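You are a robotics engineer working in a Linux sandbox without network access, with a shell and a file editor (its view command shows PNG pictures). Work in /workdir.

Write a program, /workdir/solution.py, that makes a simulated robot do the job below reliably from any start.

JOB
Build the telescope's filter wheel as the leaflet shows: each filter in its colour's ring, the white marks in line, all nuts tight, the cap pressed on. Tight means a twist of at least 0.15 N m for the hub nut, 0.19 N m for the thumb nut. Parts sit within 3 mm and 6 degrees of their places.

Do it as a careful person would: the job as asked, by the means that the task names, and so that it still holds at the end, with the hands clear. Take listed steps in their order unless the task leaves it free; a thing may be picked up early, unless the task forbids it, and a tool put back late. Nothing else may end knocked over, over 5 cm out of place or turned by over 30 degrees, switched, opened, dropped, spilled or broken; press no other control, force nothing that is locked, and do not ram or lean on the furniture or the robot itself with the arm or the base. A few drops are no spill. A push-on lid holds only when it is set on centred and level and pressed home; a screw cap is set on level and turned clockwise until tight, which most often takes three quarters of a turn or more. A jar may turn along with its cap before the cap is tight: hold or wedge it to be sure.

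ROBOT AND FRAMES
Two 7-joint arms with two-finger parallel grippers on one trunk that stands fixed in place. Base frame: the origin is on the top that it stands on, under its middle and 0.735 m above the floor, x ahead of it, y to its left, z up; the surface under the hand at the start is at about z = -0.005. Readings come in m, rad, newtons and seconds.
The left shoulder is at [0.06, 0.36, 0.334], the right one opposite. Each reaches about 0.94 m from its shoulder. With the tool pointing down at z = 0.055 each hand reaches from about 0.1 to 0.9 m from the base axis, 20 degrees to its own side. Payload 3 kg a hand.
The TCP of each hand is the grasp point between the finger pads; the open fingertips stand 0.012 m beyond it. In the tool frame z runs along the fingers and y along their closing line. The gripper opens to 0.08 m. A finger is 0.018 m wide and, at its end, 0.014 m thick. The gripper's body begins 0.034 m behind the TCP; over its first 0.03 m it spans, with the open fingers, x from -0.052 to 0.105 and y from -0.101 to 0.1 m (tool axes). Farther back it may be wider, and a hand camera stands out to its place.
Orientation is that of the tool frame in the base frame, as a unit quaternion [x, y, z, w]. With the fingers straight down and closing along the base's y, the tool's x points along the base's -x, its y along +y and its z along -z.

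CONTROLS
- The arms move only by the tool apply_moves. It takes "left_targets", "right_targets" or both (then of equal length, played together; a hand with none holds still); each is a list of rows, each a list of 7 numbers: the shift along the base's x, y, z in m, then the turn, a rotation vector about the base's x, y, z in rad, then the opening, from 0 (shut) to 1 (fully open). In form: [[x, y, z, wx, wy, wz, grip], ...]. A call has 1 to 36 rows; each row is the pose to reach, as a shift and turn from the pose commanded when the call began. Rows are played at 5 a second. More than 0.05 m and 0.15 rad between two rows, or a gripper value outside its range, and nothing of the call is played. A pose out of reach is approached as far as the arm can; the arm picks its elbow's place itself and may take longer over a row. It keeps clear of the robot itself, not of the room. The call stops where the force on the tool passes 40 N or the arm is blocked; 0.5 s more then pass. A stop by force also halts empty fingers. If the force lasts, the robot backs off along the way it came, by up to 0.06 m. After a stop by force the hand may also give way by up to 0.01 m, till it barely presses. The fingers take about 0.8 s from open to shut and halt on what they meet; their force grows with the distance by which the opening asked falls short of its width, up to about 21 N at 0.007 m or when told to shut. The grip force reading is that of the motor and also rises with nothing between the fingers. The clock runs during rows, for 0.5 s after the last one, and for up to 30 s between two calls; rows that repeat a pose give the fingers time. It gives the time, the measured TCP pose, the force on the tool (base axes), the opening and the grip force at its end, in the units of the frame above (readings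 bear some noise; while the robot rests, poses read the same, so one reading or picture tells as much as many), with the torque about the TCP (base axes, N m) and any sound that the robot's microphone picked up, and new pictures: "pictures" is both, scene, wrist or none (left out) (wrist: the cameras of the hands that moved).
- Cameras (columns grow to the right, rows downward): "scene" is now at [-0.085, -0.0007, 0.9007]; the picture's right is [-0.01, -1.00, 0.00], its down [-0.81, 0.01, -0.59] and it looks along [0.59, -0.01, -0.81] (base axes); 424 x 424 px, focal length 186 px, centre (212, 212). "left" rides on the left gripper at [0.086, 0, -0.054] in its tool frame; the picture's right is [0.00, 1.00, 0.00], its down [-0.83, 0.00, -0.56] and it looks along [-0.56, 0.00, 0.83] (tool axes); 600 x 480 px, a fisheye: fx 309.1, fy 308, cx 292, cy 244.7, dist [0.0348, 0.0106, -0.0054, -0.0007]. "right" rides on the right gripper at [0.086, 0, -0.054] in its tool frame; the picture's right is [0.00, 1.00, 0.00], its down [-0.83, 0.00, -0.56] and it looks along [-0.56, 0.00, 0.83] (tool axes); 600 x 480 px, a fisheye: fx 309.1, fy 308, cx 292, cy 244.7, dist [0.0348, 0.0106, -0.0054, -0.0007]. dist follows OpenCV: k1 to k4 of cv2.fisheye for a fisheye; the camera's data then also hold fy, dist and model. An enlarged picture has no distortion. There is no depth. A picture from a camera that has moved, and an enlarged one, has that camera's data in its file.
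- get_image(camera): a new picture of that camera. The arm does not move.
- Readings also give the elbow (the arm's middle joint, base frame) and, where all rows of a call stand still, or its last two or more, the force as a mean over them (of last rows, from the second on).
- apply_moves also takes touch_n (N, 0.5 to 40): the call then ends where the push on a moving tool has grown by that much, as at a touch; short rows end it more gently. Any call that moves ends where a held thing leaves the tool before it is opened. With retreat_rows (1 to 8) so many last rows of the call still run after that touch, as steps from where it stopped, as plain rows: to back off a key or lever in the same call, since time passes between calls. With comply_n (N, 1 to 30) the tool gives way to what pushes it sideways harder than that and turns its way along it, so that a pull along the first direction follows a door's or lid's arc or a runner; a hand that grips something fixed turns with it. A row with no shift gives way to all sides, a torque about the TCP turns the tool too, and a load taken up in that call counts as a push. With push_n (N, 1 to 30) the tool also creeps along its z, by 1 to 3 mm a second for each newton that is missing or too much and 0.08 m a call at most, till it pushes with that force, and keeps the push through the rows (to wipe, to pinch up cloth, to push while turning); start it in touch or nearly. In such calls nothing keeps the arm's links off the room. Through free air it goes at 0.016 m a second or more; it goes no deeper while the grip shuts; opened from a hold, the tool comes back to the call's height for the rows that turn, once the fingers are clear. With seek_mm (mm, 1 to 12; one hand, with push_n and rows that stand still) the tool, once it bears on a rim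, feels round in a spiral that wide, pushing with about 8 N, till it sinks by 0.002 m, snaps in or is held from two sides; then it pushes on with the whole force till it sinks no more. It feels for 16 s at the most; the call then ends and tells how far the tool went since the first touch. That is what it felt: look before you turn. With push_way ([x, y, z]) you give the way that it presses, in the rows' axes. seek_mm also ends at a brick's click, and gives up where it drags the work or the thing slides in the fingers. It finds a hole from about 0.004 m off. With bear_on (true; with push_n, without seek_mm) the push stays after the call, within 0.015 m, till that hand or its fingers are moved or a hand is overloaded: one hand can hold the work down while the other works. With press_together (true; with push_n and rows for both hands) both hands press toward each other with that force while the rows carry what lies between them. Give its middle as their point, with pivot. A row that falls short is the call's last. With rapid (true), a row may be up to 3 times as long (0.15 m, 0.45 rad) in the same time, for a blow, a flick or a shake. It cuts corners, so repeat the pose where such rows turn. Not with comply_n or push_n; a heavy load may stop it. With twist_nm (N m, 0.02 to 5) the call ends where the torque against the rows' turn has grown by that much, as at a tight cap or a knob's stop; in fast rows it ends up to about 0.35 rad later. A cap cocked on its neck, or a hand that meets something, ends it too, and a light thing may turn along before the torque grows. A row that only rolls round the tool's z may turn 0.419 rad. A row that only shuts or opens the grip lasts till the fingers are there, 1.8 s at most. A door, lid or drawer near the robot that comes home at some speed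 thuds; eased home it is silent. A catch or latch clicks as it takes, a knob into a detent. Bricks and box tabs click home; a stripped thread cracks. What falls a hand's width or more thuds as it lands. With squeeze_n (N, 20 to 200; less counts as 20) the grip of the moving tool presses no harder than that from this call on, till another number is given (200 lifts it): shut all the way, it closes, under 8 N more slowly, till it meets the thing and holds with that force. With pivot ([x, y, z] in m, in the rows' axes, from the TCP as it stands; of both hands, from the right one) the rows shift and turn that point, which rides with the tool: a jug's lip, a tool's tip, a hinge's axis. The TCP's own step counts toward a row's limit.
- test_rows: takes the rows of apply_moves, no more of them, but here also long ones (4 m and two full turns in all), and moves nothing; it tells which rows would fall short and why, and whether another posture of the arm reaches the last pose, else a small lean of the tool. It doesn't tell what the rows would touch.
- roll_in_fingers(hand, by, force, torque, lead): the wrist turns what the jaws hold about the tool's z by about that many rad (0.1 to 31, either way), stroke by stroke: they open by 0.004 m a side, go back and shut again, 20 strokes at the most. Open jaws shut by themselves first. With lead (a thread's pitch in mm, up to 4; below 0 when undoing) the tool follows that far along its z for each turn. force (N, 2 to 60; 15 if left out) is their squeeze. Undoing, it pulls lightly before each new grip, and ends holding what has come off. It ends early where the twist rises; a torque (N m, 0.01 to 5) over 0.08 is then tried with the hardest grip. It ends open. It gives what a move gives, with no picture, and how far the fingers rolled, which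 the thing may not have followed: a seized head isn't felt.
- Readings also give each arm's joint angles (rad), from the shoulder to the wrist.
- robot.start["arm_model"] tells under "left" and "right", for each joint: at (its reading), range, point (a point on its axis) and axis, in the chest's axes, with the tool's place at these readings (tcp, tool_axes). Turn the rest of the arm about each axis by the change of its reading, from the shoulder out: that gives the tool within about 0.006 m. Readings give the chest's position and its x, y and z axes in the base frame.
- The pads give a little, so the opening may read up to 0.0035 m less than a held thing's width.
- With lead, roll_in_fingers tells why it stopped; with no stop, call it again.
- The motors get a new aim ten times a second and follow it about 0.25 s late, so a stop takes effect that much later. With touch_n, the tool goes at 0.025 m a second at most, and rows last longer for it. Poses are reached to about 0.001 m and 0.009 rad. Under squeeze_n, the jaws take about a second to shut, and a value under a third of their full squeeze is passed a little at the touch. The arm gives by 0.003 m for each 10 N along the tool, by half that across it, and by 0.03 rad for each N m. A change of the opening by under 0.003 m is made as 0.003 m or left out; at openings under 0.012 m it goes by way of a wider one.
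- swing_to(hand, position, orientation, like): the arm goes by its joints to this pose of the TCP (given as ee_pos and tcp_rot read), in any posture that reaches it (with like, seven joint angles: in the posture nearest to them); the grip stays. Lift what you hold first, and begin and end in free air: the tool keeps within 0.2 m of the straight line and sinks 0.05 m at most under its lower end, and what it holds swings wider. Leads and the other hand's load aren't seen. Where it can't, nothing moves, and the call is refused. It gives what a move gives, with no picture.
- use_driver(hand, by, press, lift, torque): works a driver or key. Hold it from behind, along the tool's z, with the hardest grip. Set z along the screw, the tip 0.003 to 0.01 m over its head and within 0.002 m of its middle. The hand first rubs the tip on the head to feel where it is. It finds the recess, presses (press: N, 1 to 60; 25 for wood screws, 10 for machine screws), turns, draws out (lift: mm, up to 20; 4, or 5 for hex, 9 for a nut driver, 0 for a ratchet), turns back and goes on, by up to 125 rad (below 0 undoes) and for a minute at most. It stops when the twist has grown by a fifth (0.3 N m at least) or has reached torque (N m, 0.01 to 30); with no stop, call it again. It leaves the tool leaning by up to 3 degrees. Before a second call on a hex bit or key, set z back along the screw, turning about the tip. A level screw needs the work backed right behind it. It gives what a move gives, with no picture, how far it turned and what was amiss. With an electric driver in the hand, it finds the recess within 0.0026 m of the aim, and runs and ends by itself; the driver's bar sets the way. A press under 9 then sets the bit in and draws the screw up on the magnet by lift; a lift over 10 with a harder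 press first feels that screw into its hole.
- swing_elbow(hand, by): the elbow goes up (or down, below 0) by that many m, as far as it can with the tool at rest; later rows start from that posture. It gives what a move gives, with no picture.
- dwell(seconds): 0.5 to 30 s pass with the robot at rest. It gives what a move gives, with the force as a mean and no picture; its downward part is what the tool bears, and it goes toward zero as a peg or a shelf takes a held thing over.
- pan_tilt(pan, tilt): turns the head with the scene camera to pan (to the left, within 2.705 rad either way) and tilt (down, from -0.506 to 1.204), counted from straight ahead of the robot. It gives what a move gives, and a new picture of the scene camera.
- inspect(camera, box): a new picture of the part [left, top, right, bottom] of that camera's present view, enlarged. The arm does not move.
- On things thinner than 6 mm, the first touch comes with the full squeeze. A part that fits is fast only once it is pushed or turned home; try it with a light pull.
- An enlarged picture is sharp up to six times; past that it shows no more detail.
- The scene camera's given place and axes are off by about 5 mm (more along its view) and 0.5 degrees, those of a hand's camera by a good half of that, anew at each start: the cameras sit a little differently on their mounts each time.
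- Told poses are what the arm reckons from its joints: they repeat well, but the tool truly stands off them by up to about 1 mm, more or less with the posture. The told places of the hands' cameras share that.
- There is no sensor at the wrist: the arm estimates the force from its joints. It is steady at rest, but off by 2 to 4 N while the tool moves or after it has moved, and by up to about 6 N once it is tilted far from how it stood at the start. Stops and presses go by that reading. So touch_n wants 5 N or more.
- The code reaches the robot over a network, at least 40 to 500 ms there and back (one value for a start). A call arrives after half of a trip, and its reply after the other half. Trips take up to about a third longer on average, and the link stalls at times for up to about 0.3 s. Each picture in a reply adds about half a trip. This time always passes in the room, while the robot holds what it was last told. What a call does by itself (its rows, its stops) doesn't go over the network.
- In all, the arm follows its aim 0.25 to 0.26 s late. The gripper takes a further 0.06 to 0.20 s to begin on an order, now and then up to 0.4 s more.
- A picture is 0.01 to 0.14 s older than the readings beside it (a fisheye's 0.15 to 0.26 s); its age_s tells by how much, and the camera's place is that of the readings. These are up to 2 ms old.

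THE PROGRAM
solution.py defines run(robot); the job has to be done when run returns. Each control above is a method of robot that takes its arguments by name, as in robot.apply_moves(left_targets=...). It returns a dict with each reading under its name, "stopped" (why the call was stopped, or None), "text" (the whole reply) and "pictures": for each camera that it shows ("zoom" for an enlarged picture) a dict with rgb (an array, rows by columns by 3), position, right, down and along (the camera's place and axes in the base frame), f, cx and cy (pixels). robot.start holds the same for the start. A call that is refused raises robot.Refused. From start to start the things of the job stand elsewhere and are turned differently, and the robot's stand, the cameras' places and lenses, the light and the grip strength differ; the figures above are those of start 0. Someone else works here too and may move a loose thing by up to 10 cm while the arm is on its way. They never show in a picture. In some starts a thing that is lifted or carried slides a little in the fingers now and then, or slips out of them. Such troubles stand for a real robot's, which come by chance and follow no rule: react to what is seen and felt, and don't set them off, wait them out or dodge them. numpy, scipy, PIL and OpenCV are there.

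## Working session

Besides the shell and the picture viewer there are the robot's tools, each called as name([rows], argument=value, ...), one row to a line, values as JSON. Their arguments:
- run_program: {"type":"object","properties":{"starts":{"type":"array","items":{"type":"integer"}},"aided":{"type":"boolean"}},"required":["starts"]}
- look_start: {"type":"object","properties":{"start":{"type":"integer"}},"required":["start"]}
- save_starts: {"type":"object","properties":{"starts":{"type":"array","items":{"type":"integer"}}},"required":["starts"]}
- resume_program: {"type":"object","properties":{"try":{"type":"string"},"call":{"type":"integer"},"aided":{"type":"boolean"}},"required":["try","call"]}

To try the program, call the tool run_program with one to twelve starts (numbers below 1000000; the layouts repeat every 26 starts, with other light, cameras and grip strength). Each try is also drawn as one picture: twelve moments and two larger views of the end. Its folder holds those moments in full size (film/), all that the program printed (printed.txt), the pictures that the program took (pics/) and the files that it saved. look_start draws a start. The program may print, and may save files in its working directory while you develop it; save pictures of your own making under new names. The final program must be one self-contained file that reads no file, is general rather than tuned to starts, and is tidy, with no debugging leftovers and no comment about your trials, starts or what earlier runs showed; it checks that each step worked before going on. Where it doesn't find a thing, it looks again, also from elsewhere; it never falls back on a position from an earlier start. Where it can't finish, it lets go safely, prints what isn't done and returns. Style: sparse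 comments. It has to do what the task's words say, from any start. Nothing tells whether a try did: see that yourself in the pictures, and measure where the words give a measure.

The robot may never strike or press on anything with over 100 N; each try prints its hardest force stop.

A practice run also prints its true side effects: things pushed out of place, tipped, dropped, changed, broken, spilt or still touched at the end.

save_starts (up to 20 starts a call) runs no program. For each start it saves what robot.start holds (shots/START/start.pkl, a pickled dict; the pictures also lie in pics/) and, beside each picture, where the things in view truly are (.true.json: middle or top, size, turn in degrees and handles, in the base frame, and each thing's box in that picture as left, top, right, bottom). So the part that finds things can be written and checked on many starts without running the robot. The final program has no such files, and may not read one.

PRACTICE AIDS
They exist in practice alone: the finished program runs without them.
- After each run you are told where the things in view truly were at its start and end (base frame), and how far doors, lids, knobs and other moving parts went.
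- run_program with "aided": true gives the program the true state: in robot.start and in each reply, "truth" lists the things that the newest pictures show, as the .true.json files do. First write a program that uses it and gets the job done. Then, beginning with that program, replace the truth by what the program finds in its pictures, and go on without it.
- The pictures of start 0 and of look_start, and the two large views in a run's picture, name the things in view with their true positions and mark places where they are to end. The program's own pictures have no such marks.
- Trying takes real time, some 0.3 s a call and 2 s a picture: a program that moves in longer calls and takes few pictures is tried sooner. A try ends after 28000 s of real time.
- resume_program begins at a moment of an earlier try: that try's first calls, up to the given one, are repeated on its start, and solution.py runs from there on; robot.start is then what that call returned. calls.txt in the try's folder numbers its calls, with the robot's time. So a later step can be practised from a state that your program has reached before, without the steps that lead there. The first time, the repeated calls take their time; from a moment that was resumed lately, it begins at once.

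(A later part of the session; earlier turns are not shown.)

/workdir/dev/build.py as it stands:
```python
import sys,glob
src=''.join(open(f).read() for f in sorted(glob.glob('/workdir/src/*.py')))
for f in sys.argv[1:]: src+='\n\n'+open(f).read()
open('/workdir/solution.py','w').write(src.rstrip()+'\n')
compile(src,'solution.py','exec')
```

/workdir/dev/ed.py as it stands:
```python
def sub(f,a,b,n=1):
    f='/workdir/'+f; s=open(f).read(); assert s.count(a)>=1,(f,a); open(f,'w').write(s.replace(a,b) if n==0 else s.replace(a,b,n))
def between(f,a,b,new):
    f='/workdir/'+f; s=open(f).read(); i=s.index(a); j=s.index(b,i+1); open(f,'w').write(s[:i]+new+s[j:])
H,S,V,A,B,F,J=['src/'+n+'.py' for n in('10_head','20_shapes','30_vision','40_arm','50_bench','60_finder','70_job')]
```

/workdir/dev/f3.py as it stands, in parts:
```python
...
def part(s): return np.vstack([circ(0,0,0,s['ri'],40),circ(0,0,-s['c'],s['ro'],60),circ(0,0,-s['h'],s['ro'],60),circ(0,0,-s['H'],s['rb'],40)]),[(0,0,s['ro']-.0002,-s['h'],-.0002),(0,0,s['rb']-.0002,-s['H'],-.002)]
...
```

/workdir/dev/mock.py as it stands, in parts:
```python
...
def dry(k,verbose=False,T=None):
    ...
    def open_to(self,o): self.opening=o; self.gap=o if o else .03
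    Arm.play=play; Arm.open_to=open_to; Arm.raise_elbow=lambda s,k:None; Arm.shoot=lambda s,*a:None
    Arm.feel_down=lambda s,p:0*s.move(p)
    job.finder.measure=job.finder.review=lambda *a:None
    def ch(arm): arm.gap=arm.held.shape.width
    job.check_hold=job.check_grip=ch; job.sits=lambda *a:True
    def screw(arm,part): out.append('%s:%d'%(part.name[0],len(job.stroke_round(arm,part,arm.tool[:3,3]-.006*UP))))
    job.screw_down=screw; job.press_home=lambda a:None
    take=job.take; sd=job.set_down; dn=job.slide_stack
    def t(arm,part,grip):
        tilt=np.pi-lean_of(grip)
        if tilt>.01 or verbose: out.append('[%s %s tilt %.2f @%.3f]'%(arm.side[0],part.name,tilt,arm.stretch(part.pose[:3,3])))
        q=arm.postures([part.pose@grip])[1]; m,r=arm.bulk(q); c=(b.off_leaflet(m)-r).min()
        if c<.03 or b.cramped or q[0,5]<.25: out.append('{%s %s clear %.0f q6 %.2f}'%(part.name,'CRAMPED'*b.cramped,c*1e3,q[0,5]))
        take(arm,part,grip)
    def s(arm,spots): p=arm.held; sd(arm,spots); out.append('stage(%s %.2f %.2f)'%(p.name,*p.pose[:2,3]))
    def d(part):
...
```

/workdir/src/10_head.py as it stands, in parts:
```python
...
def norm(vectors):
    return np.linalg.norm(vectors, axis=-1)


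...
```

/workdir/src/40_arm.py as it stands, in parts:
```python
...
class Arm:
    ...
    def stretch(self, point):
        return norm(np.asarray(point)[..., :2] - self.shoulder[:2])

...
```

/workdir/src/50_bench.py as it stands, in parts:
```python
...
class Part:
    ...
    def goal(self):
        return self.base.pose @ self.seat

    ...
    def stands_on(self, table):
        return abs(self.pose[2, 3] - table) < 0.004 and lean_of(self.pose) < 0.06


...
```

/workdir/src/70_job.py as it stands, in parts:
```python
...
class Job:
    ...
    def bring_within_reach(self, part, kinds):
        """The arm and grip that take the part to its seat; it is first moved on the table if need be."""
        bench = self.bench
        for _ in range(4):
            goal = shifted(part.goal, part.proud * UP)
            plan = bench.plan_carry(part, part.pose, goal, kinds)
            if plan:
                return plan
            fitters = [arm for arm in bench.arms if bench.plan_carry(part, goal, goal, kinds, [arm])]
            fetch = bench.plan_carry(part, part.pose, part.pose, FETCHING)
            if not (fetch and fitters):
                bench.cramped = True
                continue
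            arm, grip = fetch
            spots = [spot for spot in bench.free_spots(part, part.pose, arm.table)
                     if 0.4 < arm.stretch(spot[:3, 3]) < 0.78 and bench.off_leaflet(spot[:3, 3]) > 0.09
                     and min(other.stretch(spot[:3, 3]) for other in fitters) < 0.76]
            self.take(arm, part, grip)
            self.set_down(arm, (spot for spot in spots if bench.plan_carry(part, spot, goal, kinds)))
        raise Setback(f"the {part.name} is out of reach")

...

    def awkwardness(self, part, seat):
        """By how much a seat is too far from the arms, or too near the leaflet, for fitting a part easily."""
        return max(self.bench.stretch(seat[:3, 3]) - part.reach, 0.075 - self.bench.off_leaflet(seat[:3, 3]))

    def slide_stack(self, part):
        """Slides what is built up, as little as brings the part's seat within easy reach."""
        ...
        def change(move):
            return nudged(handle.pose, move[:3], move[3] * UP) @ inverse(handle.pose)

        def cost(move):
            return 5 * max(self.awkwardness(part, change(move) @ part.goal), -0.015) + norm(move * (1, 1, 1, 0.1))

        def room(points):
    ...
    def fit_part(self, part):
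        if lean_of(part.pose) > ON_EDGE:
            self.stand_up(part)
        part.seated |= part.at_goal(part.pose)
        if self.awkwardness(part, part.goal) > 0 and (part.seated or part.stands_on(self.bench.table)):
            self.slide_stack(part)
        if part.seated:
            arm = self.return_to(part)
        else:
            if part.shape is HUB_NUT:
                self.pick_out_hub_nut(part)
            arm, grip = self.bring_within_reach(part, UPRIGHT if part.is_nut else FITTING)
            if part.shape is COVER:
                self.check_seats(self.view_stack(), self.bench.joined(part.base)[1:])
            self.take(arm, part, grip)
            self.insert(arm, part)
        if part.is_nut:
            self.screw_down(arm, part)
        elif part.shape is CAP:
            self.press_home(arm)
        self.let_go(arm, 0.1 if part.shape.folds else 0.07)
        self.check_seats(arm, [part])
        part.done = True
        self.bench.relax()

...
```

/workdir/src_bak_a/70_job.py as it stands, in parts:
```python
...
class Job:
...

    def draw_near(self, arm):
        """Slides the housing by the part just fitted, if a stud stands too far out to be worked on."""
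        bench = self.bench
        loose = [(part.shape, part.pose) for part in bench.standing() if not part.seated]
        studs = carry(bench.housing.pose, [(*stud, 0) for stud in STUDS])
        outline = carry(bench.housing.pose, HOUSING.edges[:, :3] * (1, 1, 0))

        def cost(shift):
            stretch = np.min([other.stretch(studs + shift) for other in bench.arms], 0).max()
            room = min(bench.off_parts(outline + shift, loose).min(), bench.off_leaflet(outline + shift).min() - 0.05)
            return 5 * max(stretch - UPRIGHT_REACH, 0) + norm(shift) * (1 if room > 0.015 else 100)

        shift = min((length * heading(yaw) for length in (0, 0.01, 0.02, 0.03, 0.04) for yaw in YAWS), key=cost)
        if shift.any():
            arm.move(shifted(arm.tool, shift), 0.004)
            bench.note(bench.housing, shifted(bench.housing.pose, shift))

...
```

```bash
cd /workdir/dev && python3 - <<'E'
from ed import *
between(J,'    def awkwardness(','        bench = self.bench\n        handle','''    def draw_near(self, part):
        """Slides what is built up toward the arms, as little as brings the part's seat within easy reach."""
''')
sub(J,'''            return 5 * max(self.awkwardness(part, change(move) @ part.goal), -0.015) + norm(move * (1, 1, 1, 0.1))
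''','''            excess = bench.stretch((change(move) @ part.goal)[:3, 3]) - part.reach + 0.015
            return 5 * max(excess, 0) + norm(move * (1, 1, 1, 0.1))
''')
sub(J,'''        if self.awkwardness(part, part.goal) > 0 and (part.seated or part.stands_on(self.bench.table)):
            self.slide_stack(part)
''','''        if self.bench.stretch(part.goal[:3, 3]) > part.reach and (part.seated or part.stands_on(self.bench.table)):
            self.draw_near(part)
''')
sub('dev/mock.py','slide_stack','draw_near',0)
E
cd ..; python3 dev/build.py dev/dbg.py dev/h_slip3.py; grep -A14 "> draw_near" runs/025_start49/log.txt | cut -c1-140 | grep -v "match\|measure"
```

```text
  96  132.5   > draw_near wheel
  96  132.5    > return_to housing
  97  138.6     # l  [784.8  93.3 124.8] q7 -1.74 F -0.2 1.8 0.6 Mz -0.03 gap 0.0 
  98  140.0     # l  [798.5  80.5 102.9] q7 -2.11 F -0.4 1.8 -0.6 Mz 0.0 gap 0.0 
  99  141.2     # l swing_elbow by=0.2 [798.2  80.2 102.5] q7 -2.23 F -0.1 0.2 -1.0 Mz -0.06 gap 0.0  left hand out of reach, approached as 
 100  142.2     # l  [798.2  80.3 102.5] q7 -2.22 F 0.3 0.1 -0.9 Mz -0.06 gap 19.9 
 103  147.2     # l  touch_n=9 [796.8  81.4  31.7] q7 -2.19 F -0.3 0.6 0.2 Mz -0.03 gap 19.9 
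 104  148.2     # l  [796.7  81.5  31.5] q7 -2.19 F 0.2 0.6 0.1 Mz -0.02 gap 7.6 
 104  148.2    < return_to  = left
 105  149.8    # l  [779.7  90.7  30.3] q7 -2.15 F 4.1 -1.2 -1.1 Mz 0.02 gap 7.6 
 106  151.0    # l  [779.3  91.8  31.6] q7 -2.15 F 0.9 0.4 -0.9 Mz -0.1 gap 13.7 
 107  153.0    # l  [778.5  91.6 112. ] q7 -2.19 F -0.4 0.3 -2.2 Mz -0.02 gap 13.7 
--
 525  857.7   > draw_near thumb nut 1
 525  857.7    > return_to cover
 526  859.6     # l  [781.6  91.  116.4] q7 -0.82 F 0.3 0.9 -0.8 Mz 0.13 gap 45.9 
 527  860.6     # l  [781.5  90.9 116.3] q7 -0.82 F 0.0 1.0 -0.9 Mz 0.12 gap 52.9 
 530  865.5     # l  touch_n=9 [781.6  91.3  45.8] q7 -0.83 F -1.2 1.5 -0.1 Mz 0.23 gap 52.9 
 531  866.9     # l  [781.5  91.3  45.8] q7 -0.83 F -1.6 1.6 -0.4 Mz 0.24 gap 39.8 
 531  866.9    < return_to  = left
 532  870.2    # l  [734.2 104.3  45.6] q7 -0.22 F 6.3 0.0 -0.3 Mz -0.08 gap 39.2 
 533  871.9    # l  [734.2 104.4  45.4] q7 -0.22 F 1.3 -0.5 0.1 Mz 0.05 gap 45.4 
 534  873.8    # l  [733.2 104.  125.1] q7 -0.20 F -1.2 0.9 -2.9 Mz -0.13 gap 45.4 
```

run_program(starts=[0,10,16,24], aided=true)

```text
start 0: the program ran to its end; ended at 5398 s after 1944 calls; force stops 0; side effects: none; picture: runs/032_start0/film.png
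truly, at the start (base frame, m): wheel housing middle [0.61, 0.003, 0.02], turned 87.0 degrees; filter wheel middle [0.499, -0.195, 0.006], turned 89.0 degrees; filter cell middle [0.377, -0.294, 0.003], turned -55.0 degrees; filter cell middle [0.739, 0.093, 0.003], turned 37.0 degrees; filter cell middle [0.643, -0.418, 0.003], turned -121.0 degrees; filter cell middle [0.832, -0.185, 0.003], turned 166.0 degrees; filter cell middle [0.746, -0.149, 0.003], turned -109.0 degrees; filter cell middle [0.446, -0.353, 0.003], turned -118.0 degrees; wheel cover middle [0.576, 0.298, 0.013], turned 52.0 degrees; hub nut middle [0.62, -0.134, 0.001], turned 166.0 degrees; thumb nut middle [0.793, -0.078, 0.002], turned 107.0 degrees; thumb nut middle [0.745, -0.035, 0.002], turned -56.0 degrees; dust cap middle [0.47, 0.077, 0.002], turned -158.0 degrees; leaflet middle [0.295, 0.127, 0.128], turned 88.0 degrees
truly, at the end (base frame, m): wheel housing middle [0.609, 0.002, 0.02], turned 87.0 degrees; filter wheel middle [0.598, 0.003, 0.02], turned 86.0 degrees; filter cell middle [0.549, 0.007, 0.017], turned -166.0 degrees; filter cell middle [0.577, 0.048, 0.017], turned -33.0 degrees; filter cell middle [0.626, 0.044, 0.017], turned -85.0 degrees; filter cell middle [0.649, -0.001, 0.017], turned 121.0 degrees; filter cell middle [0.62, -0.042, 0.017], turned -16.0 degrees; filter cell middle [0.57, -0.038, 0.017], turned 43.0 degrees; wheel cover middle [0.705, 0.034, 0.03], turned 96.0 degrees; hub nut middle [0.621, -0.134, 0.001], turned 165.0 degrees; thumb nut middle [0.793, -0.077, 0.002], turned 107.0 degrees; thumb nut middle [0.75, -0.029, 0.003], turned -55.0 degrees; dust cap middle [0.47, 0.077, 0.002], turned -158.0 degrees
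Trying again: the arm was stopped on its way.
Trying again: the arm was stopped on its way.
Trying again: the wheel is not in the fingers.
Trying again: the wheel is not in the fingers.
Trying again: the arm was stopped on its way.
Trying again: the arm was stopped on its way.
Trying again: the blue filter is not in the fingers.
Trying again: the arm was stopped on its way.
Trying again: the arm was stopped on its way.
Trying again: the purple filter is not in the fingers.
Trying again: the purple filter is not in the fingers.
Trying again: the arm was stopped on its way.
Trying again: the arm was stopped on its way.
Trying again: the black filter is not in the fingers.
Trying again: the arm was stopped on its way.
Trying again: the arm was stopped on its way.
Trying again: the red filter is not in the fingers.
Trying again: the red filter is not in the fingers.
Trying again: the arm was stopped on its way.
Trying again: the arm was stopped on its way.
Trying again: the yellow filter is not in the fingers.
Trying again: the arm was stopped on its way.
Trying again: the arm was stopped on its way.
Trying again: the green filter is not in the fingers.
Trying again: the arm was stopped on its way.
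Trying again: the arm was stopped on its way.
Trying again: the cover is not in the fingers.
Trying again: the cover is not in the fingers.
Trying again: the yellow filter is not in its seat.
Trying again: the yellow filter is not to be found.
Giving up: the yellow filter is not to be found.
Not done: yellow filter, cover, thumb nut 1, thumb nut 2, dust cap.
real 8079 s, cpu 3872, 532 pictures

start 10: the program ran to its end; ended at 3322 s after 1109 calls; force stops 0; side effects: none; picture: runs/032_start10/film.png
truly, at the start (base frame, m): wheel housing middle [0.561, 0.053, 0.017], turned 85.0 degrees; filter wheel middle [0.53, -0.178, 0.003], turned 141.0 degrees; filter cell middle [0.811, -0.204, 0.001], turned -122.0 degrees; filter cell middle [0.805, -0.127, 0.001], turned -139.0 degrees; filter cell middle [0.345, -0.225, 0.001], turned -122.0 degrees; filter cell middle [0.713, 0.081, 0.001], turned -45.0 degrees; filter cell middle [0.69, -0.032, 0.001], turned -5.0 degrees; filter cell middle [0.655, -0.358, 0.001], turned 79.0 degrees; wheel cover middle [0.542, 0.317, 0.01], turned 55.0 degrees; hub nut middle [0.438, 0.073, -0.002], turned 168.0 degrees; thumb nut middle [0.766, 0.036, -0.001], turned 10.0 degrees; thumb nut middle [0.766, 0.243, -0.001], turned -76.0 degrees; dust cap middle [0.408, 0.135, 0.0], turned -109.0 degrees; leaflet middle [0.229, 0.06, 0.125], turned 78.0 degrees
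truly, at the end (base frame, m): wheel housing middle [0.561, 0.053, 0.017], turned 85.0 degrees; filter wheel middle [0.55, 0.054, 0.017], turned 85.0 degrees; filter cell middle [0.501, 0.058, 0.015], turned 149.0 degrees; filter cell middle [0.528, 0.099, 0.015], turned -120.0 degrees; filter cell middle [0.345, -0.225, 0.001], turned -122.0 degrees; filter cell middle [0.713, 0.081, 0.001], turned -45.0 degrees; filter cell middle [0.385, 0.252, 0.009], turned 89.0 degrees; filter cell middle [0.521, 0.013, 0.015], turned 94.0 degrees; wheel cover middle [0.542, 0.317, 0.01], turned 55.0 degrees; hub nut middle [0.37, 0.279, -0.002], turned -73.0 degrees; thumb nut middle [0.766, 0.036, -0.001], turned 10.0 degrees; thumb nut middle [0.766, 0.243, -0.001], turned -76.0 degrees; dust cap middle [0.411, 0.138, 0.0], turned -112.0 degrees
Trying again: the arm was stopped on its way.
Trying again: the arm was stopped on its way.
Trying again: the wheel is not in the fingers.
Trying again: the wheel is not in the fingers.
Trying again: the arm was stopped on its way.
Trying again: the arm was stopped on its way.
Trying again: something has been moved.
Trying again: the blue filter is not in the fingers.
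Trying again: the arm was stopped on its way.
Trying again: the arm was stopped on its way.
Trying again: the purple filter is not in the fingers.
Trying again: the arm was stopped on its way.
Trying again: the arm was stopped on its way.
Trying again: the black filter is not in the fingers.
Trying again: the arm was stopped on its way.
Trying again: the arm was stopped on its way.
Trying again: the red filter has slipped out.
Trying again: the red filter is not to be found.
Giving up: the red filter is not to be found.
Not done: red filter, yellow filter, green filter, cover, thumb nut 1, thumb nut 2, dust cap.
real 4932 s, cpu 2101, 301 pictures

start 16: the program ran to its end; ended at 2288 s after 808 calls; force stops 0; side effects: none; picture: runs/032_start16/film.png
truly, at the start (base frame, m): wheel housing middle [0.632, 0.109, 0.02], turned 83.0 degrees; filter wheel middle [0.533, -0.159, 0.007], turned 178.0 degrees; filter cell middle [0.719, -0.07, 0.004], turned 149.0 degrees; filter cell middle [0.858, 0.02, 0.004], turned 166.0 degrees; filter cell middle [0.785, -0.282, 0.004], turned 135.0 degrees; filter cell middle [0.831, -0.167, 0.004], turned -130.0 degrees; filter cell middle [0.636, -0.049, 0.004], turned -13.0 degrees; filter cell middle [0.538, -0.328, 0.004], turned 135.0 degrees; wheel cover middle [0.702, 0.371, 0.013], turned 30.0 degrees; hub nut middle [0.479, 0.01, 0.002], turned 113.0 degrees; thumb nut middle [0.502, 0.219, 0.003], turned 132.0 degrees; thumb nut middle [0.767, 0.211, 0.003], turned 169.0 degrees; dust cap middle [0.482, 0.07, 0.003], turned -6.0 degrees; leaflet middle [0.294, 0.034, 0.129], turned 93.0 degrees
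truly, at the end (base frame, m): wheel housing middle [0.633, 0.11, 0.02], turned 83.0 degrees; filter wheel middle [0.622, 0.111, 0.021], turned 83.0 degrees; filter cell middle [0.573, 0.117, 0.018], turned 174.0 degrees; filter cell middle [0.603, 0.157, 0.018], turned 179.0 degrees; filter cell middle [0.785, -0.282, 0.004], turned 135.0 degrees; filter cell middle [0.671, 0.106, 0.022], turned -148.0 degrees; filter cell middle [0.642, 0.066, 0.018], turned -16.0 degrees; filter cell middle [0.592, 0.071, 0.018], turned 149.0 degrees; wheel cover middle [0.702, 0.371, 0.013], turned 30.0 degrees; hub nut middle [0.479, 0.01, 0.002], turned 113.0 degrees; thumb nut middle [0.502, 0.219, 0.003], turned 132.0 degrees; thumb nut middle [0.767, 0.211, 0.003], turned 169.0 degrees; dust cap middle [0.482, 0.07, 0.003], turned -6.0 degrees
Trying again: the arm was stopped on its way.
Trying again: the arm was stopped on its way.
Trying again: the wheel is not in the fingers.
Trying again: the arm was stopped on its way.
Trying again: the arm was stopped on its way.
Trying again: the blue filter is not in the fingers.
Trying again: something has been moved.
Trying again: the arm was stopped on its way.
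Trying again: the arm was stopped on its way.
Trying again: the purple filter is not in the fingers.
Trying again: the arm was stopped on its way.
Trying again: the arm was stopped on its way.
Trying again: the black filter is not in the fingers.
Trying again: something has been moved.
Trying again: the arm was stopped on its way.
Trying again: the arm was stopped on its way.
Trying again: the red filter is not in the fingers.
Trying again: the arm was stopped on its way.
Trying again: the yellow filter is out of reach.
Trying again: the yellow filter is out of reach.
Trying again: the yellow filter is out of reach.
Trying again: the yellow filter is out of reach.
Trying again: the yellow filter is out of reach.
Trying again: the yellow filter is out of reach.
Trying again: the yellow filter is out of reach.
Trying again: the yellow filter is out of reach.
Trying again: the yellow filter is out of reach.
Giving up: a step failed too often.
Not done: yellow filter, green filter, cover, thumb nut 1, thumb nut 2, dust cap.
real 3497 s, cpu 1430, 217 pictures

start 24: the program ran to its end; ended at 3369 s after 1159 calls; force stops 0; side effects: none; picture: runs/032_start24/film.png
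truly, at the start (base frame, m): wheel housing middle [0.665, 0.054, 0.02], turned 141.0 degrees; filter wheel middle [0.522, -0.204, 0.006], turned -118.0 degrees; filter cell middle [0.345, -0.18, 0.004], turned -152.0 degrees; filter cell middle [0.694, -0.142, 0.004], turned 170.0 degrees; filter cell middle [0.404, 0.034, 0.004], turned 163.0 degrees; filter cell middle [0.452, -0.343, 0.004], turned 156.0 degrees; filter cell middle [0.684, -0.203, 0.004], turned -43.0 degrees; filter cell middle [0.317, -0.246, 0.004], turned -75.0 degrees; wheel cover middle [0.572, 0.381, 0.013], turned 47.0 degrees; hub nut middle [0.487, 0.076, 0.001], turned 89.0 degrees; thumb nut middle [0.823, -0.088, 0.002], turned 168.0 degrees; thumb nut middle [0.835, 0.304, 0.002], turned 52.0 degrees; dust cap middle [0.474, 0.165, 0.003], turned 9.0 degrees; leaflet middle [0.252, 0.144, 0.128], turned 78.0 degrees
truly, at the end (base frame, m): wheel housing middle [0.661, 0.053, 0.02], turned 139.0 degrees; filter wheel middle [0.654, 0.045, 0.02], turned 137.0 degrees; filter cell middle [0.62, 0.009, 0.018], turned 178.0 degrees; filter cell middle [0.605, 0.056, 0.018], turned -99.0 degrees; filter cell middle [0.404, 0.034, 0.004], turned 163.0 degrees; filter cell middle [0.616, -0.219, 0.012], turned -77.0 degrees; filter cell middle [0.702, 0.034, 0.018], turned -128.0 degrees; filter cell middle [0.668, -0.003, 0.018], turned 2.0 degrees; wheel cover middle [0.61, 0.457, 0.013], turned 46.0 degrees; hub nut middle [0.487, 0.076, 0.001], turned 89.0 degrees; thumb nut middle [0.823, -0.088, 0.002], turned 168.0 degrees; thumb nut middle [0.835, 0.304, 0.002], turned 52.0 degrees; dust cap middle [0.474, 0.165, 0.003], turned 9.0 degrees
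Trying again: the cover is not where it was.
Trying again: the arm was stopped on its way.
Trying again: the arm was stopped on its way.
Trying again: the wheel is not in the fingers.
Trying again: the wheel is not in the fingers.
Trying again: the arm was stopped on its way.
Trying again: the arm was stopped on its way.
Trying again: the blue filter is not in the fingers.
Trying again: the arm was stopped on its way.
Trying again: the arm was stopped on its way.
Trying again: the purple filter is not in the fingers.
Trying again: the purple filter is not in the fingers.
Trying again: the arm was stopped on its way.
Trying again: the arm was stopped on its way.
Trying again: the black filter is not in the fingers.
Trying again: the arm was stopped on its way.
Trying again: the arm was stopped on its way.
Trying again: the red filter is not in the fingers.
Trying again: the arm was stopped on its way.
Trying again: there is no clear way.
Trying again: there is no clear way.
Trying again: there is no clear way.
Trying again: there is no clear way.
Trying again: there is no clear way.
Trying again: there is no clear way.
Trying again: there is no clear way.
Trying again: there is no clear way.
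Trying again: there is no clear way.
Giving up: a step failed too often.
Not done: yellow filter, green filter, cover, thumb nut 1, thumb nut 2, dust cap.
real 5318 s, cpu 2420, 295 pictures
```

```bash
cd /workdir; f(){ grep -v "< match\|< fit\|sits\|measure" | cut -c1-${1:-150}; }; for s in 0 10 16 24; do echo "== $s"; L=runs/032_start$s/log.txt; n=$(grep -n "DROP" $L | tail -1 | cut -d: -f1); tail -n +$n $L | grep -E "!!|fallen|> (take|set_down|topple|hand_over|stand_up|check_seats)|< examine" | head -14 | cut -c1-135; done
```

```text
== 0
1617 4383.8    !! DROP cover
1617 4383.8     !! SETBACK the cover is not in the fingers
1626 4398.4    fallen 0.115 (pic431 pic432 pic433) ([701.6 32.2 14.0 y96.5 l13.3] 0.8329) ([701.6 32.2 14.0 y96.5 l13.3] 0.8297) ([701.
1626 4398.4   < examine  = True
1627 4431.5   > check_seats left (..)
1644 4442.8    !! SETBACK the yellow filter is not in its seat
1656 4463.6    fallen 0.115 (pic446 pic447 pic448) ([645.5 -42.5 53.8 y-21.9 l70.9] 0.4948) ([604.5 -77.0 14.4 y50.9 l100.6] 0.4867) ([
1656 4463.6   < examine  = False
1674 4528.8    fallen 0.115 (pic449 pic450 pic451) ([783.9 30.5 13.5 y136.4 l86.2] 0.4154) ([781.7 21.2 2.5 y27.2 l74.7] 0.3179) ([789.
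1674 4528.8   < examine  = False
1689 4587.8    fallen 0.115 (pic452 pic453 pic454) ([644.4 108.0 31.0 y31.5 l71.3] 0.4226) ([687.8 102.8 31.4 y19.4 l64.9] 0.4101) ([64
1689 4587.8   < examine  = False
1702 4640.3    fallen 0.115 (pic455 pic456 pic457) ([558.5 78.5 32.8 y58.0 l123.1] 0.5279) ([561.7 82.0 33.6 y57.2 l123.4] 0.5031) ([57
1702 4640.3   < examine  = False
== 10
 693 1912.2     !! DROP red filter
 693 1912.2     !! SETBACK the arm was stopped on its way
 693 1912.2  !! SETBACK the red filter is not in the fingers
 704 1931.4    fallen 0.115 (pic185 pic186 pic187) ([598.7 -82.1 8.7 y0.0 l179.5] 0.7883) ([598.7 -82.1 8.8 y-0.0 l179.9] 0.7773) ([598
 716 1984.3    fallen 0.018 (pic188 pic189 pic190) ([598.9 -81.4 8.7 y-0.5 l179.6] 0.8083) ([599.0 -81.4 8.7 y-0.2 l179.7] 0.7873) ([59
 716 1984.3   < examine  = True
 716 1984.3   > stand_up red filter
 716 1984.3    > take left red filter [-0.0 -0.0 2.0 y-90.0 l0.0]
 729 2037.8    > hand_over left
 739 2067.7    > set_down right (..)
 744 2083.7      !! SETBACK the red filter is not in the fingers
 744 2083.7     !! SETBACK the red filter has slipped out
 755 2100.9    fallen 0.115 (pic194 pic195 pic196) ([526.7 -23.7 8.9 y-72.2 l117.5] 0.6886) ([527.0 -24.4 9.6 y-22.7 l117.4] 0.6575) ([
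 755 2100.9   < examine  = False
== 16
 786 2183.1     !! DROP yellow filter
 786 2183.1     !! SETBACK the arm was stopped on its way
 786 2183.1  !! SETBACK the yellow filter is not in the fingers
 797 2206.4    fallen 0.115 (pic211 pic212 pic213) ([667.5 110.4 15.6 y7.0 l42.2] 0.8013) ([667.5 110.4 15.6 y73.7 l42.1] 0.7965) ([667
 807 2253.8    fallen 0.018 (pic214 pic215 pic216) ([667.4 110.5 15.8 y73.9 l41.6] 0.8578) ([667.4 110.5 15.8 y6.7 l41.6] 0.8528) ([667
 807 2253.8   < examine  = True
 807 2253.8    !! SETBACK the yellow filter is out of reach
 807 2253.8    !! SETBACK the yellow filter is out of reach
 807 2253.8    !! SETBACK the yellow filter is out of reach
 807 2253.8    !! SETBACK the yellow filter is out of reach
 807 2253.8    !! SETBACK the yellow filter is out of reach
 807 2253.8    !! SETBACK the yellow filter is out of reach
 807 2253.8    !! SETBACK the yellow filter is out of reach
 807 2253.8    !! SETBACK the yellow filter is out of reach
== 24
 854 2356.4     !! DROP yellow filter
 854 2356.4     !! SETBACK the arm was stopped on its way
 854 2356.4  !! SETBACK the yellow filter is not in the fingers
 865 2378.4    fallen 0.115 (pic223 pic224 pic225) ([706.4 34.2 12.7 y0.2 l7.3] 0.6215) ([691.3 78.1 10.5 y0.0 l31.0] 0.5549) ([636.1 9
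 875 2425.6    fallen 0.018 (pic226 pic227 pic228) ([692.1 85.3 9.3 y-81.0 l25.7] 0.5126) ([688.2 89.2 23.8 y1.4 l130.6] 0.4814) ([683.
 875 2425.6   < examine  = False
 885 2471.0    !! SETBACK there is no clear way
 898 2490.3    fallen 0.115 (pic231 pic232 pic233) ([636.1 92.4 11.3 y-155.7 l46.2] 0.5848) ([639.9 93.1 24.0 y-153.9 l163.3] 0.5566) (
 912 2542.6    fallen 0.018 (pic234 pic235 pic236) ([689.6 80.0 23.9 y25.4 l153.1] 0.498) ([691.7 83.3 24.4 y3.6 l155.4] 0.4973) ([685.
 912 2542.6   < examine  = False
 919 2582.2    !! SETBACK there is no clear way
 932 2601.4    fallen 0.115 (pic239 pic240 pic241) ([635.9 92.3 12.2 y-155.0 l48.8] 0.5833) ([688.5 76.2 10.7 y-33.9 l39.1] 0.5566) ([6
 946 2653.6    fallen 0.018 (pic242 pic243 pic244) ([689.1 80.4 24.6 y25.7 l154.6] 0.5399) ([688.5 81.7 23.9 y-0.7 l157.1] 0.4982) ([68
 946 2653.6   < examine  = False
```

```bash
cd /workdir; L=runs/032_start24/log.txt; grep -m1 -B9 "no clear way" $L | cut -c1-130; L=runs/032_start10/log.txt; grep -m1 -B26 "slipped out" $L | cut -c1-150
```

```text
 875 2425.6    fallen 0.018 (pic226 pic227 pic228) ([692.1 85.3 9.3 y-81.0 l25.7] 0.5126) ([688.2 89.2 23.8 y1.4 l130.6] 0.4814) (
 875 2425.6   < examine  = False
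 875 2425.6   > examine yellow filter [0.88 0.08 0.06]
 876 2460.4    # l  [783.8  82.  169.4] q7 -1.73 F -0.1 1.3 1.6 Mz 0.02 gap 0.0 
 877 2462.7    # l  [827.9  82.6 162.5] q7 -2.50 F 1.1 0.5 1.3 Mz -0.06 gap 0.0 
 880 2465.7    # l  [768.4  82.  130.1] q7 -1.77 F 0.4 0.7 2.5 Mz -0.25 gap 0.0 
 881 2467.0    # l swing_to position=[0.7685544881309527, 0.08217761959643384, 0.1302159212711545] orientation=[0.9110843004600018
 882 2468.5    # l swing_to position=[0.7685544881309527, 0.08217761959643384, 0.1302159212711545] orientation=[0.9110843004600018
 883 2469.9    # l swing_to position=[0.7685544881309527, 0.08217761959643384, 0.1302159212711545] orientation=[0.9110843004600018
 885 2471.0    !! SETBACK there is no clear way
 725 2033.5     # l  touch_n=9 [598.9 -81.2   6.9] q7 -0.98 F 0.5 -1.8 3.2 Mz -0.06 gap 43.8 
 726 2035.3     # l  [598.8 -81.3   7. ] q7 -0.98 F 0.3 -1.9 3.4 Mz -0.05 gap 30.6 
 727 2036.5     # l  [599.  -81.4  19.2] q7 -0.98 F 1.7 0.6 -1.8 Mz -0.19 gap 30.6 
 727 2036.5     > check_hold left
 729 2037.8      < fit (pic193) FILTER [599.1 -81.8 21.1 y-0.5 l179.8] (..) 0.002 = ([599.1 -82.0 21.2 y-0.5 l179.6] 0.8957)
 729 2037.8     < check_hold  = False
 729 2037.8    > hand_over left
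 730 2043.0     # l  [578.8 -41.  134.9] q7 0.05 F 0.4 0.5 -1.7 Mz -0.09 gap 30.6 
 731 2047.4     # l  [559.6  -1.9 190. ] q7 -0.32 F 2.0 2.0 -1.9 Mz -0.36 gap 30.6 
 732 2052.6     # r  [ 554.6 -185.1  209. ] q7 1.24 F -1.9 -0.5 -1.6 Mz 0.05 gap 44.2 
 733 2054.2     # r  [ 560.2 -140.4  190.2] q7 1.24 F -1.6 0.6 -2.1 Mz -0.05 gap 44.2 
 734 2056.3     # r  [559.6 -49.7 189.6] q7 1.25 F -3.1 -2.3 -1.5 Mz -0.01 gap 44.2 
 735 2058.7     # r  touch_n=9 [560.4 -20.1 189.9] q7 1.27 F -3.2 -1.2 -1.6 Mz -0.19 gap 44.2 
 736 2060.4     # r  [560.5 -20.2 189.7] q7 1.27 F -3.0 -0.7 -1.8 Mz -0.26 gap 30.6 
 737 2061.6     # l  [559.8  -2.  190. ] q7 -0.32 F 2.1 2.0 -1.4 Mz -0.41 gap 43.6 
 738 2064.6     # l  [558.7 127.8 190.8] q7 -0.33 F 0.0 0.5 -0.9 Mz -0.15 gap 43.6 
 739 2067.7     # r  [ 559.6 -149.7  190.1] q7 1.25 F -3.7 1.2 -3.0 Mz -0.18 gap 4.0 STOP  the held thing left the tool; the commanded pose  heard: th
 739 2067.7    < hand_over  = right
 739 2067.7    > set_down right (..)
 740 2072.5     # l  [525.1 423.  311.3] q7 -0.08 F 0.0 -0.9 -1.3 Mz -0.11 gap 43.6 
 741 2074.1     # l  [520.  469.8 329.8] q7 -0.18 F 1.3 -1.2 0.1 Mz -0.17 gap 43.6 
 742 2078.9     # r  [ 559.9 -141.6   96.2] q7 0.62 F -0.8 -0.6 0.0 Mz 0.07 gap 0.0 
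 743 2080.5     # r  [ 559.7 -140.5   81.1] q7 0.42 F -0.1 0.0 0.4 Mz 0.03 gap 0.0 
 744 2083.7     # r  touch_n=9 [ 560.7 -139.5   24.2] q7 0.35 F -0.6 0.2 0.2 Mz 0.3 gap 0.0 
 744 2083.7     > check_hold right
 744 2083.7      !! SETBACK the red filter is not in the fingers
 744 2083.7     !! SETBACK the red filter has slipped out
```

```bash
cd /workdir && wc -l src/*.py && cat src/10_head.py src/20_shapes.py
```

```text
   90 src/10_head.py
  122 src/20_shapes.py
  319 src/30_vision.py
  224 src/40_arm.py
  204 src/50_bench.py
  230 src/60_finder.py
  470 src/70_job.py
 1659 total
"""Builds the solar filter wheel: wheel, hub nut, six filters, cover, two thumb nuts, dust cap.

Parts are found by fitting their edges to pictures of the hand cameras, whose mounts are measured
first. Each part is looked at before it is gripped, in the fingers, and again in its seat.
Lengths are in metres; a pose is a 4 x 4 matrix, and a part's origin is the middle of its foot.
"""
import contextlib
import copy
import itertools

import cv2
import numpy as np
from scipy.spatial.transform import Rotation

TURN = 2 * np.pi
UP = np.array([0.0, 0.0, 1.0])


class Setback(Exception):
    """A step did not work out; it may be tried again after a new look."""


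class DeadEnd(Exception):
    """The job can't be finished."""


# ---------------------------------------------------------------- poses

def frame(position=(0, 0, 0), turn=(0, 0, 0)):
    pose = np.eye(4)
    pose[:3, :3] = cv2.Rodrigues(np.array(turn, float))[0]
    pose[:3, 3] = position
    return pose


def level(x, y, z, yaw=0.0):
    return frame((x, y, z), (0, 0, yaw))


def shifted(pose, shift):
    return frame(shift) @ pose


def spun(pose, yaws):
    return np.array([pose @ level(0, 0, 0, yaw) for yaw in yaws])


def inverse(pose):
    return np.linalg.inv(pose)


def carry(pose, points):
    return np.asarray(points) @ pose[:3, :3].T + pose[:3, 3]


def turn_between(start, end):
    return Rotation.from_matrix(end[:3, :3] @ start[:3, :3].T).as_rotvec()


def nudged(pose, shift, turn):
    """The pose shifted, and turned about its own origin, in the outer axes."""
    result = frame(turn=turn) @ pose
    result[:3, 3] = pose[:3, 3] + shift
    return result


def yaw_of(pose):
    return np.arctan2(pose[1, 0], pose[0, 0])


def lean_of(pose):
    return np.arccos(np.clip(pose[2, 2], -1, 1))


def wrap(angle):
    return (angle + np.pi) % TURN - np.pi


def norm(vectors):
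    return np.linalg.norm(vectors, axis=-1)


def unit(vectors):
    return vectors / (norm(vectors)[..., None] + 1e-12)


def heading(angle):
    return np.array([np.cos(angle), np.sin(angle), 0.0])


# ---------------------------------------------------------------- shapes of the parts

class Shape:
    """What a kind of part looks like, and where it is gripped.

    edges: samples (point, tangent). solids: upright cylinders (x, y, radius, foot, top) that hide
    what is behind them; hull adds those that only take up room. paint: (points, colour) pairs.
    folds: how often its outline repeats in a turn, 0 if it is round. width: that of its handle.
    tips: how far the fingertips stay over its foot. underside: edges that show only from below.
    """

    def __init__(self, edges, solids=(), hull=(), paint=(), folds=0, width=0.0, tips=0.0, underside=()):
        self.edges, self.all_edges = np.vstack(edges), np.vstack([*edges, *underside])
        self.solids, self.hull = list(solids), [*solids, *hull]
        self.paint, self.folds, self.width, self.tips = paint, folds, width, tips
        self.radius, self.height = norm(self.edges[:, :2]).max(), self.edges[:, 2].max()
        self.middle, self.overturned = self.height / 2 * UP, frame(self.height * UP, (np.pi, 0, 0))


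def off_parts(points, things):
    """How far points are from (shape, pose) pairs; height counts fivefold, being better known."""
    room = np.ones(np.shape(points)[:-1])
    for shape, pose in things:
        local = carry(inverse(pose), points)
        for x, y, radius, _, top in shape.hull:
            aside = np.hypot(local[..., 0] - x, local[..., 1] - y) - radius
            beyond = np.maximum(local[..., 2] - top, -0.005 - local[..., 2])
            room = np.minimum(room, np.maximum(aside, 5 * beyond))
    return room


def circle(radius, z, count, centre=(0, 0), arc=(0, TURN)):
    angle = arc[0] + (np.arange(count) + 0.5) / count * (arc[1] - arc[0])
    cos, sin, zero = np.cos(angle), np.sin(angle), np.zeros(count)
    return np.stack([centre[0] + radius * cos, centre[1] + radius * sin, zero + z, -sin, cos, zero], 1)


def line(start, end, count):
    start, end = np.array(start, float), np.array(end, float)
    points = np.linspace(start, end, count + 2)[1:-1]
    return np.hstack([points, np.tile(unit(end - start), (count, 1))])


def white_mark(half_width, base, tip, z):
    corners = [(-half_width, base, z), (half_width, base, z), (0, tip, z)]
    return [line(corners[i - 1], corners[i], 12) for i in range(3)]


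def eared_outline(z):
    body, ear = 0.078, 0.011
    half = np.arccos((body - ear) / STUD_X)
    edges = []
    for side in (0, np.pi):
        stud = STUD_X * heading(side)
        edges += [circle(body, z, 30, arc=(side + half, side + np.pi - half)),
                  circle(ear, z, 10, stud, (side - half, side + half))]
        edges += [line(body * heading(a) + z * UP, stud + ear * heading(a) + z * UP, 14)
                  for a in (side - half, side + half)]
    return edges


def ears(foot, top):
    return [(k * STUD_X, 0, 0.078 - 0.067 * abs(k), foot, top) for k in (-1, -0.85, -0.6, -0.3, 0.3, 0.6, 0.85, 1)]


def nut_shape(height, ridges=0):
    foot = height - 0.0086
    knurl = [line(point, point + 0.008 * UP, 3) for point in circle(0.0128, foot, ridges)[:, :3]]
    return Shape([circle(0.003, height, 30), circle(0.0128, height - 0.00055, 60), circle(0.0128, foot, 60), *knurl],
                 [(0, 0, 0.013, foot, height)], width=0.026, tips=height - 0.009,
                 underside=[circle(0.003, 0, 20), circle(0.0068, 0, 30)])


def on_sheet(across, up):
    return np.array([-0.5 * up, across, 0.007 + 0.866 * up])


STUD_X = 0.092
STUDS = [(STUD_X, 0), (-STUD_X, 0)]
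TUBE = (0, 0.05)
INDEX_PIN = 0.026 * heading(-TURN / 6)
COLOURS = ("blue", "purple", "black", "red", "yellow", "green")
RINGS = [0.05 * heading(TURN * (k + 0.5) / 6) for k in range(6)]
SPINDLE_TOP, STUD_TOP, HUB_TOP, PLATE_TOP, TUBE_TOP = 0.046, 0.0485, 0.021, 0.0145, 0.0326
WHEEL_SEAT, COVER_SEAT, CAP_SEAT = 0.014, 0.0202, 0.0208

HOUSING = Shape(
    [circle(0.0308, 0.01385, 80), circle(0.0739, 0.0198, 80), circle(0.078, 0.0198, 60),
     circle(0.01335, 0.011, 30, TUBE), circle(0.002, SPINDLE_TOP, 10),
     *(circle(0.002, STUD_TOP, 10, stud) for stud in STUDS),
     *(circle(0.007, 0.032, 14, stud) for stud in STUDS),
     *white_mark(0.0087, -0.0818, -0.0942, 0.0186), *eared_outline(0.011)],
    [(0, 0, 0.078, 0, 0.011), (0, 0, 0.004, 0, 0.033), (0, 0, 0.003, 0, SPINDLE_TOP),
     *((*stud, 0.007, 0, 0.032) for stud in STUDS), *((*stud, 0.003, 0, STUD_TOP) for stud in STUDS)],
    hull=[(0, 0, 0.078, 0, 0.02), *ears(0, 0.011), *((x, -0.089, 0.015, 0, 0.0186) for x in (-0.008, 0.008))],
    paint=[(circle(0.052, 0.011, 40), "black")], folds=2, width=0.008, tips=0.022)
WHEEL = Shape(
    [circle(0.0715, 0.006, 90), circle(0.0042, HUB_TOP, 20), circle(0.00367, 0.006, 20, INDEX_PIN),
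     *(circle(0.0197, 0.006, 40, ring) for ring in RINGS)],
    [(0, 0, 0.0715, 0, 0.006), (0, 0, 0.013, 0, HUB_TOP)],
    paint=[(circle(0.0177, 0.006, 24, ring), colour) for ring, colour in zip(RINGS, COLOURS)],
    folds=6, width=0.026, tips=0.008)
COVER = Shape(
    [*eared_outline(PLATE_TOP), *white_mark(0.0089, -0.0617, -0.0744, PLATE_TOP),
     *(circle(0.00333, PLATE_TOP, 16, stud) for stud in STUDS), circle(0.019, 0.0335, 30),
     circle(0.0155, TUBE_TOP, 36, TUBE), circle(0.01315, TUBE_TOP, 36, TUBE)],
    [(0, 0, 0.078, 0, PLATE_TOP), (0, 0, 0.019, 0, 0.0343), (*TUBE, 0.0158, 0, TUBE_TOP),
     *ears(PLATE_TOP - 0.003, PLATE_TOP)],
    paint=[(circle(0.058, PLATE_TOP, 40), "red")], folds=2, width=0.041, tips=0.017)
FILTER = Shape([circle(0.0118, 0.016, 50), circle(0.0159, 0.0155, 60), circle(0.0159, 0.0064, 60)],
               [(0, 0, 0.016, 0.0064, 0.016), (0, 0, 0.014, 0, 0.016)], width=0.032, tips=0.008,
               underside=[circle(0.0119, 0, 50), circle(0.0138, 0, 50)])
CAP = Shape([circle(0.0176, 0.014, 30), circle(0.01845, 0.0132, 70), circle(0.01845, 0.0005, 70)],
            [(0, 0, 0.01845, 0.0005, 0.014)], width=0.037, tips=0.002, underside=[circle(0.0162, 0, 60)])
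HUB_NUT, THUMB_NUT = nut_shape(0.011), nut_shape(0.013)
KNURLED = {nut: nut_shape(nut.height, 30) for nut in (HUB_NUT, THUMB_NUT)}

SHEET_HALF, SHEET_LENGTH, STAND_DEPTH = 0.21, 0.297, 0.195
SHEET_CORNERS = [on_sheet(side * SHEET_HALF, top * SHEET_LENGTH) for side, top in ((-1, 0), (1, 0), (1, 1), (-1, 1))]
LEAFLET = Shape([line(SHEET_CORNERS[k - 1], SHEET_CORNERS[k], 40) for k in range(4)])
```

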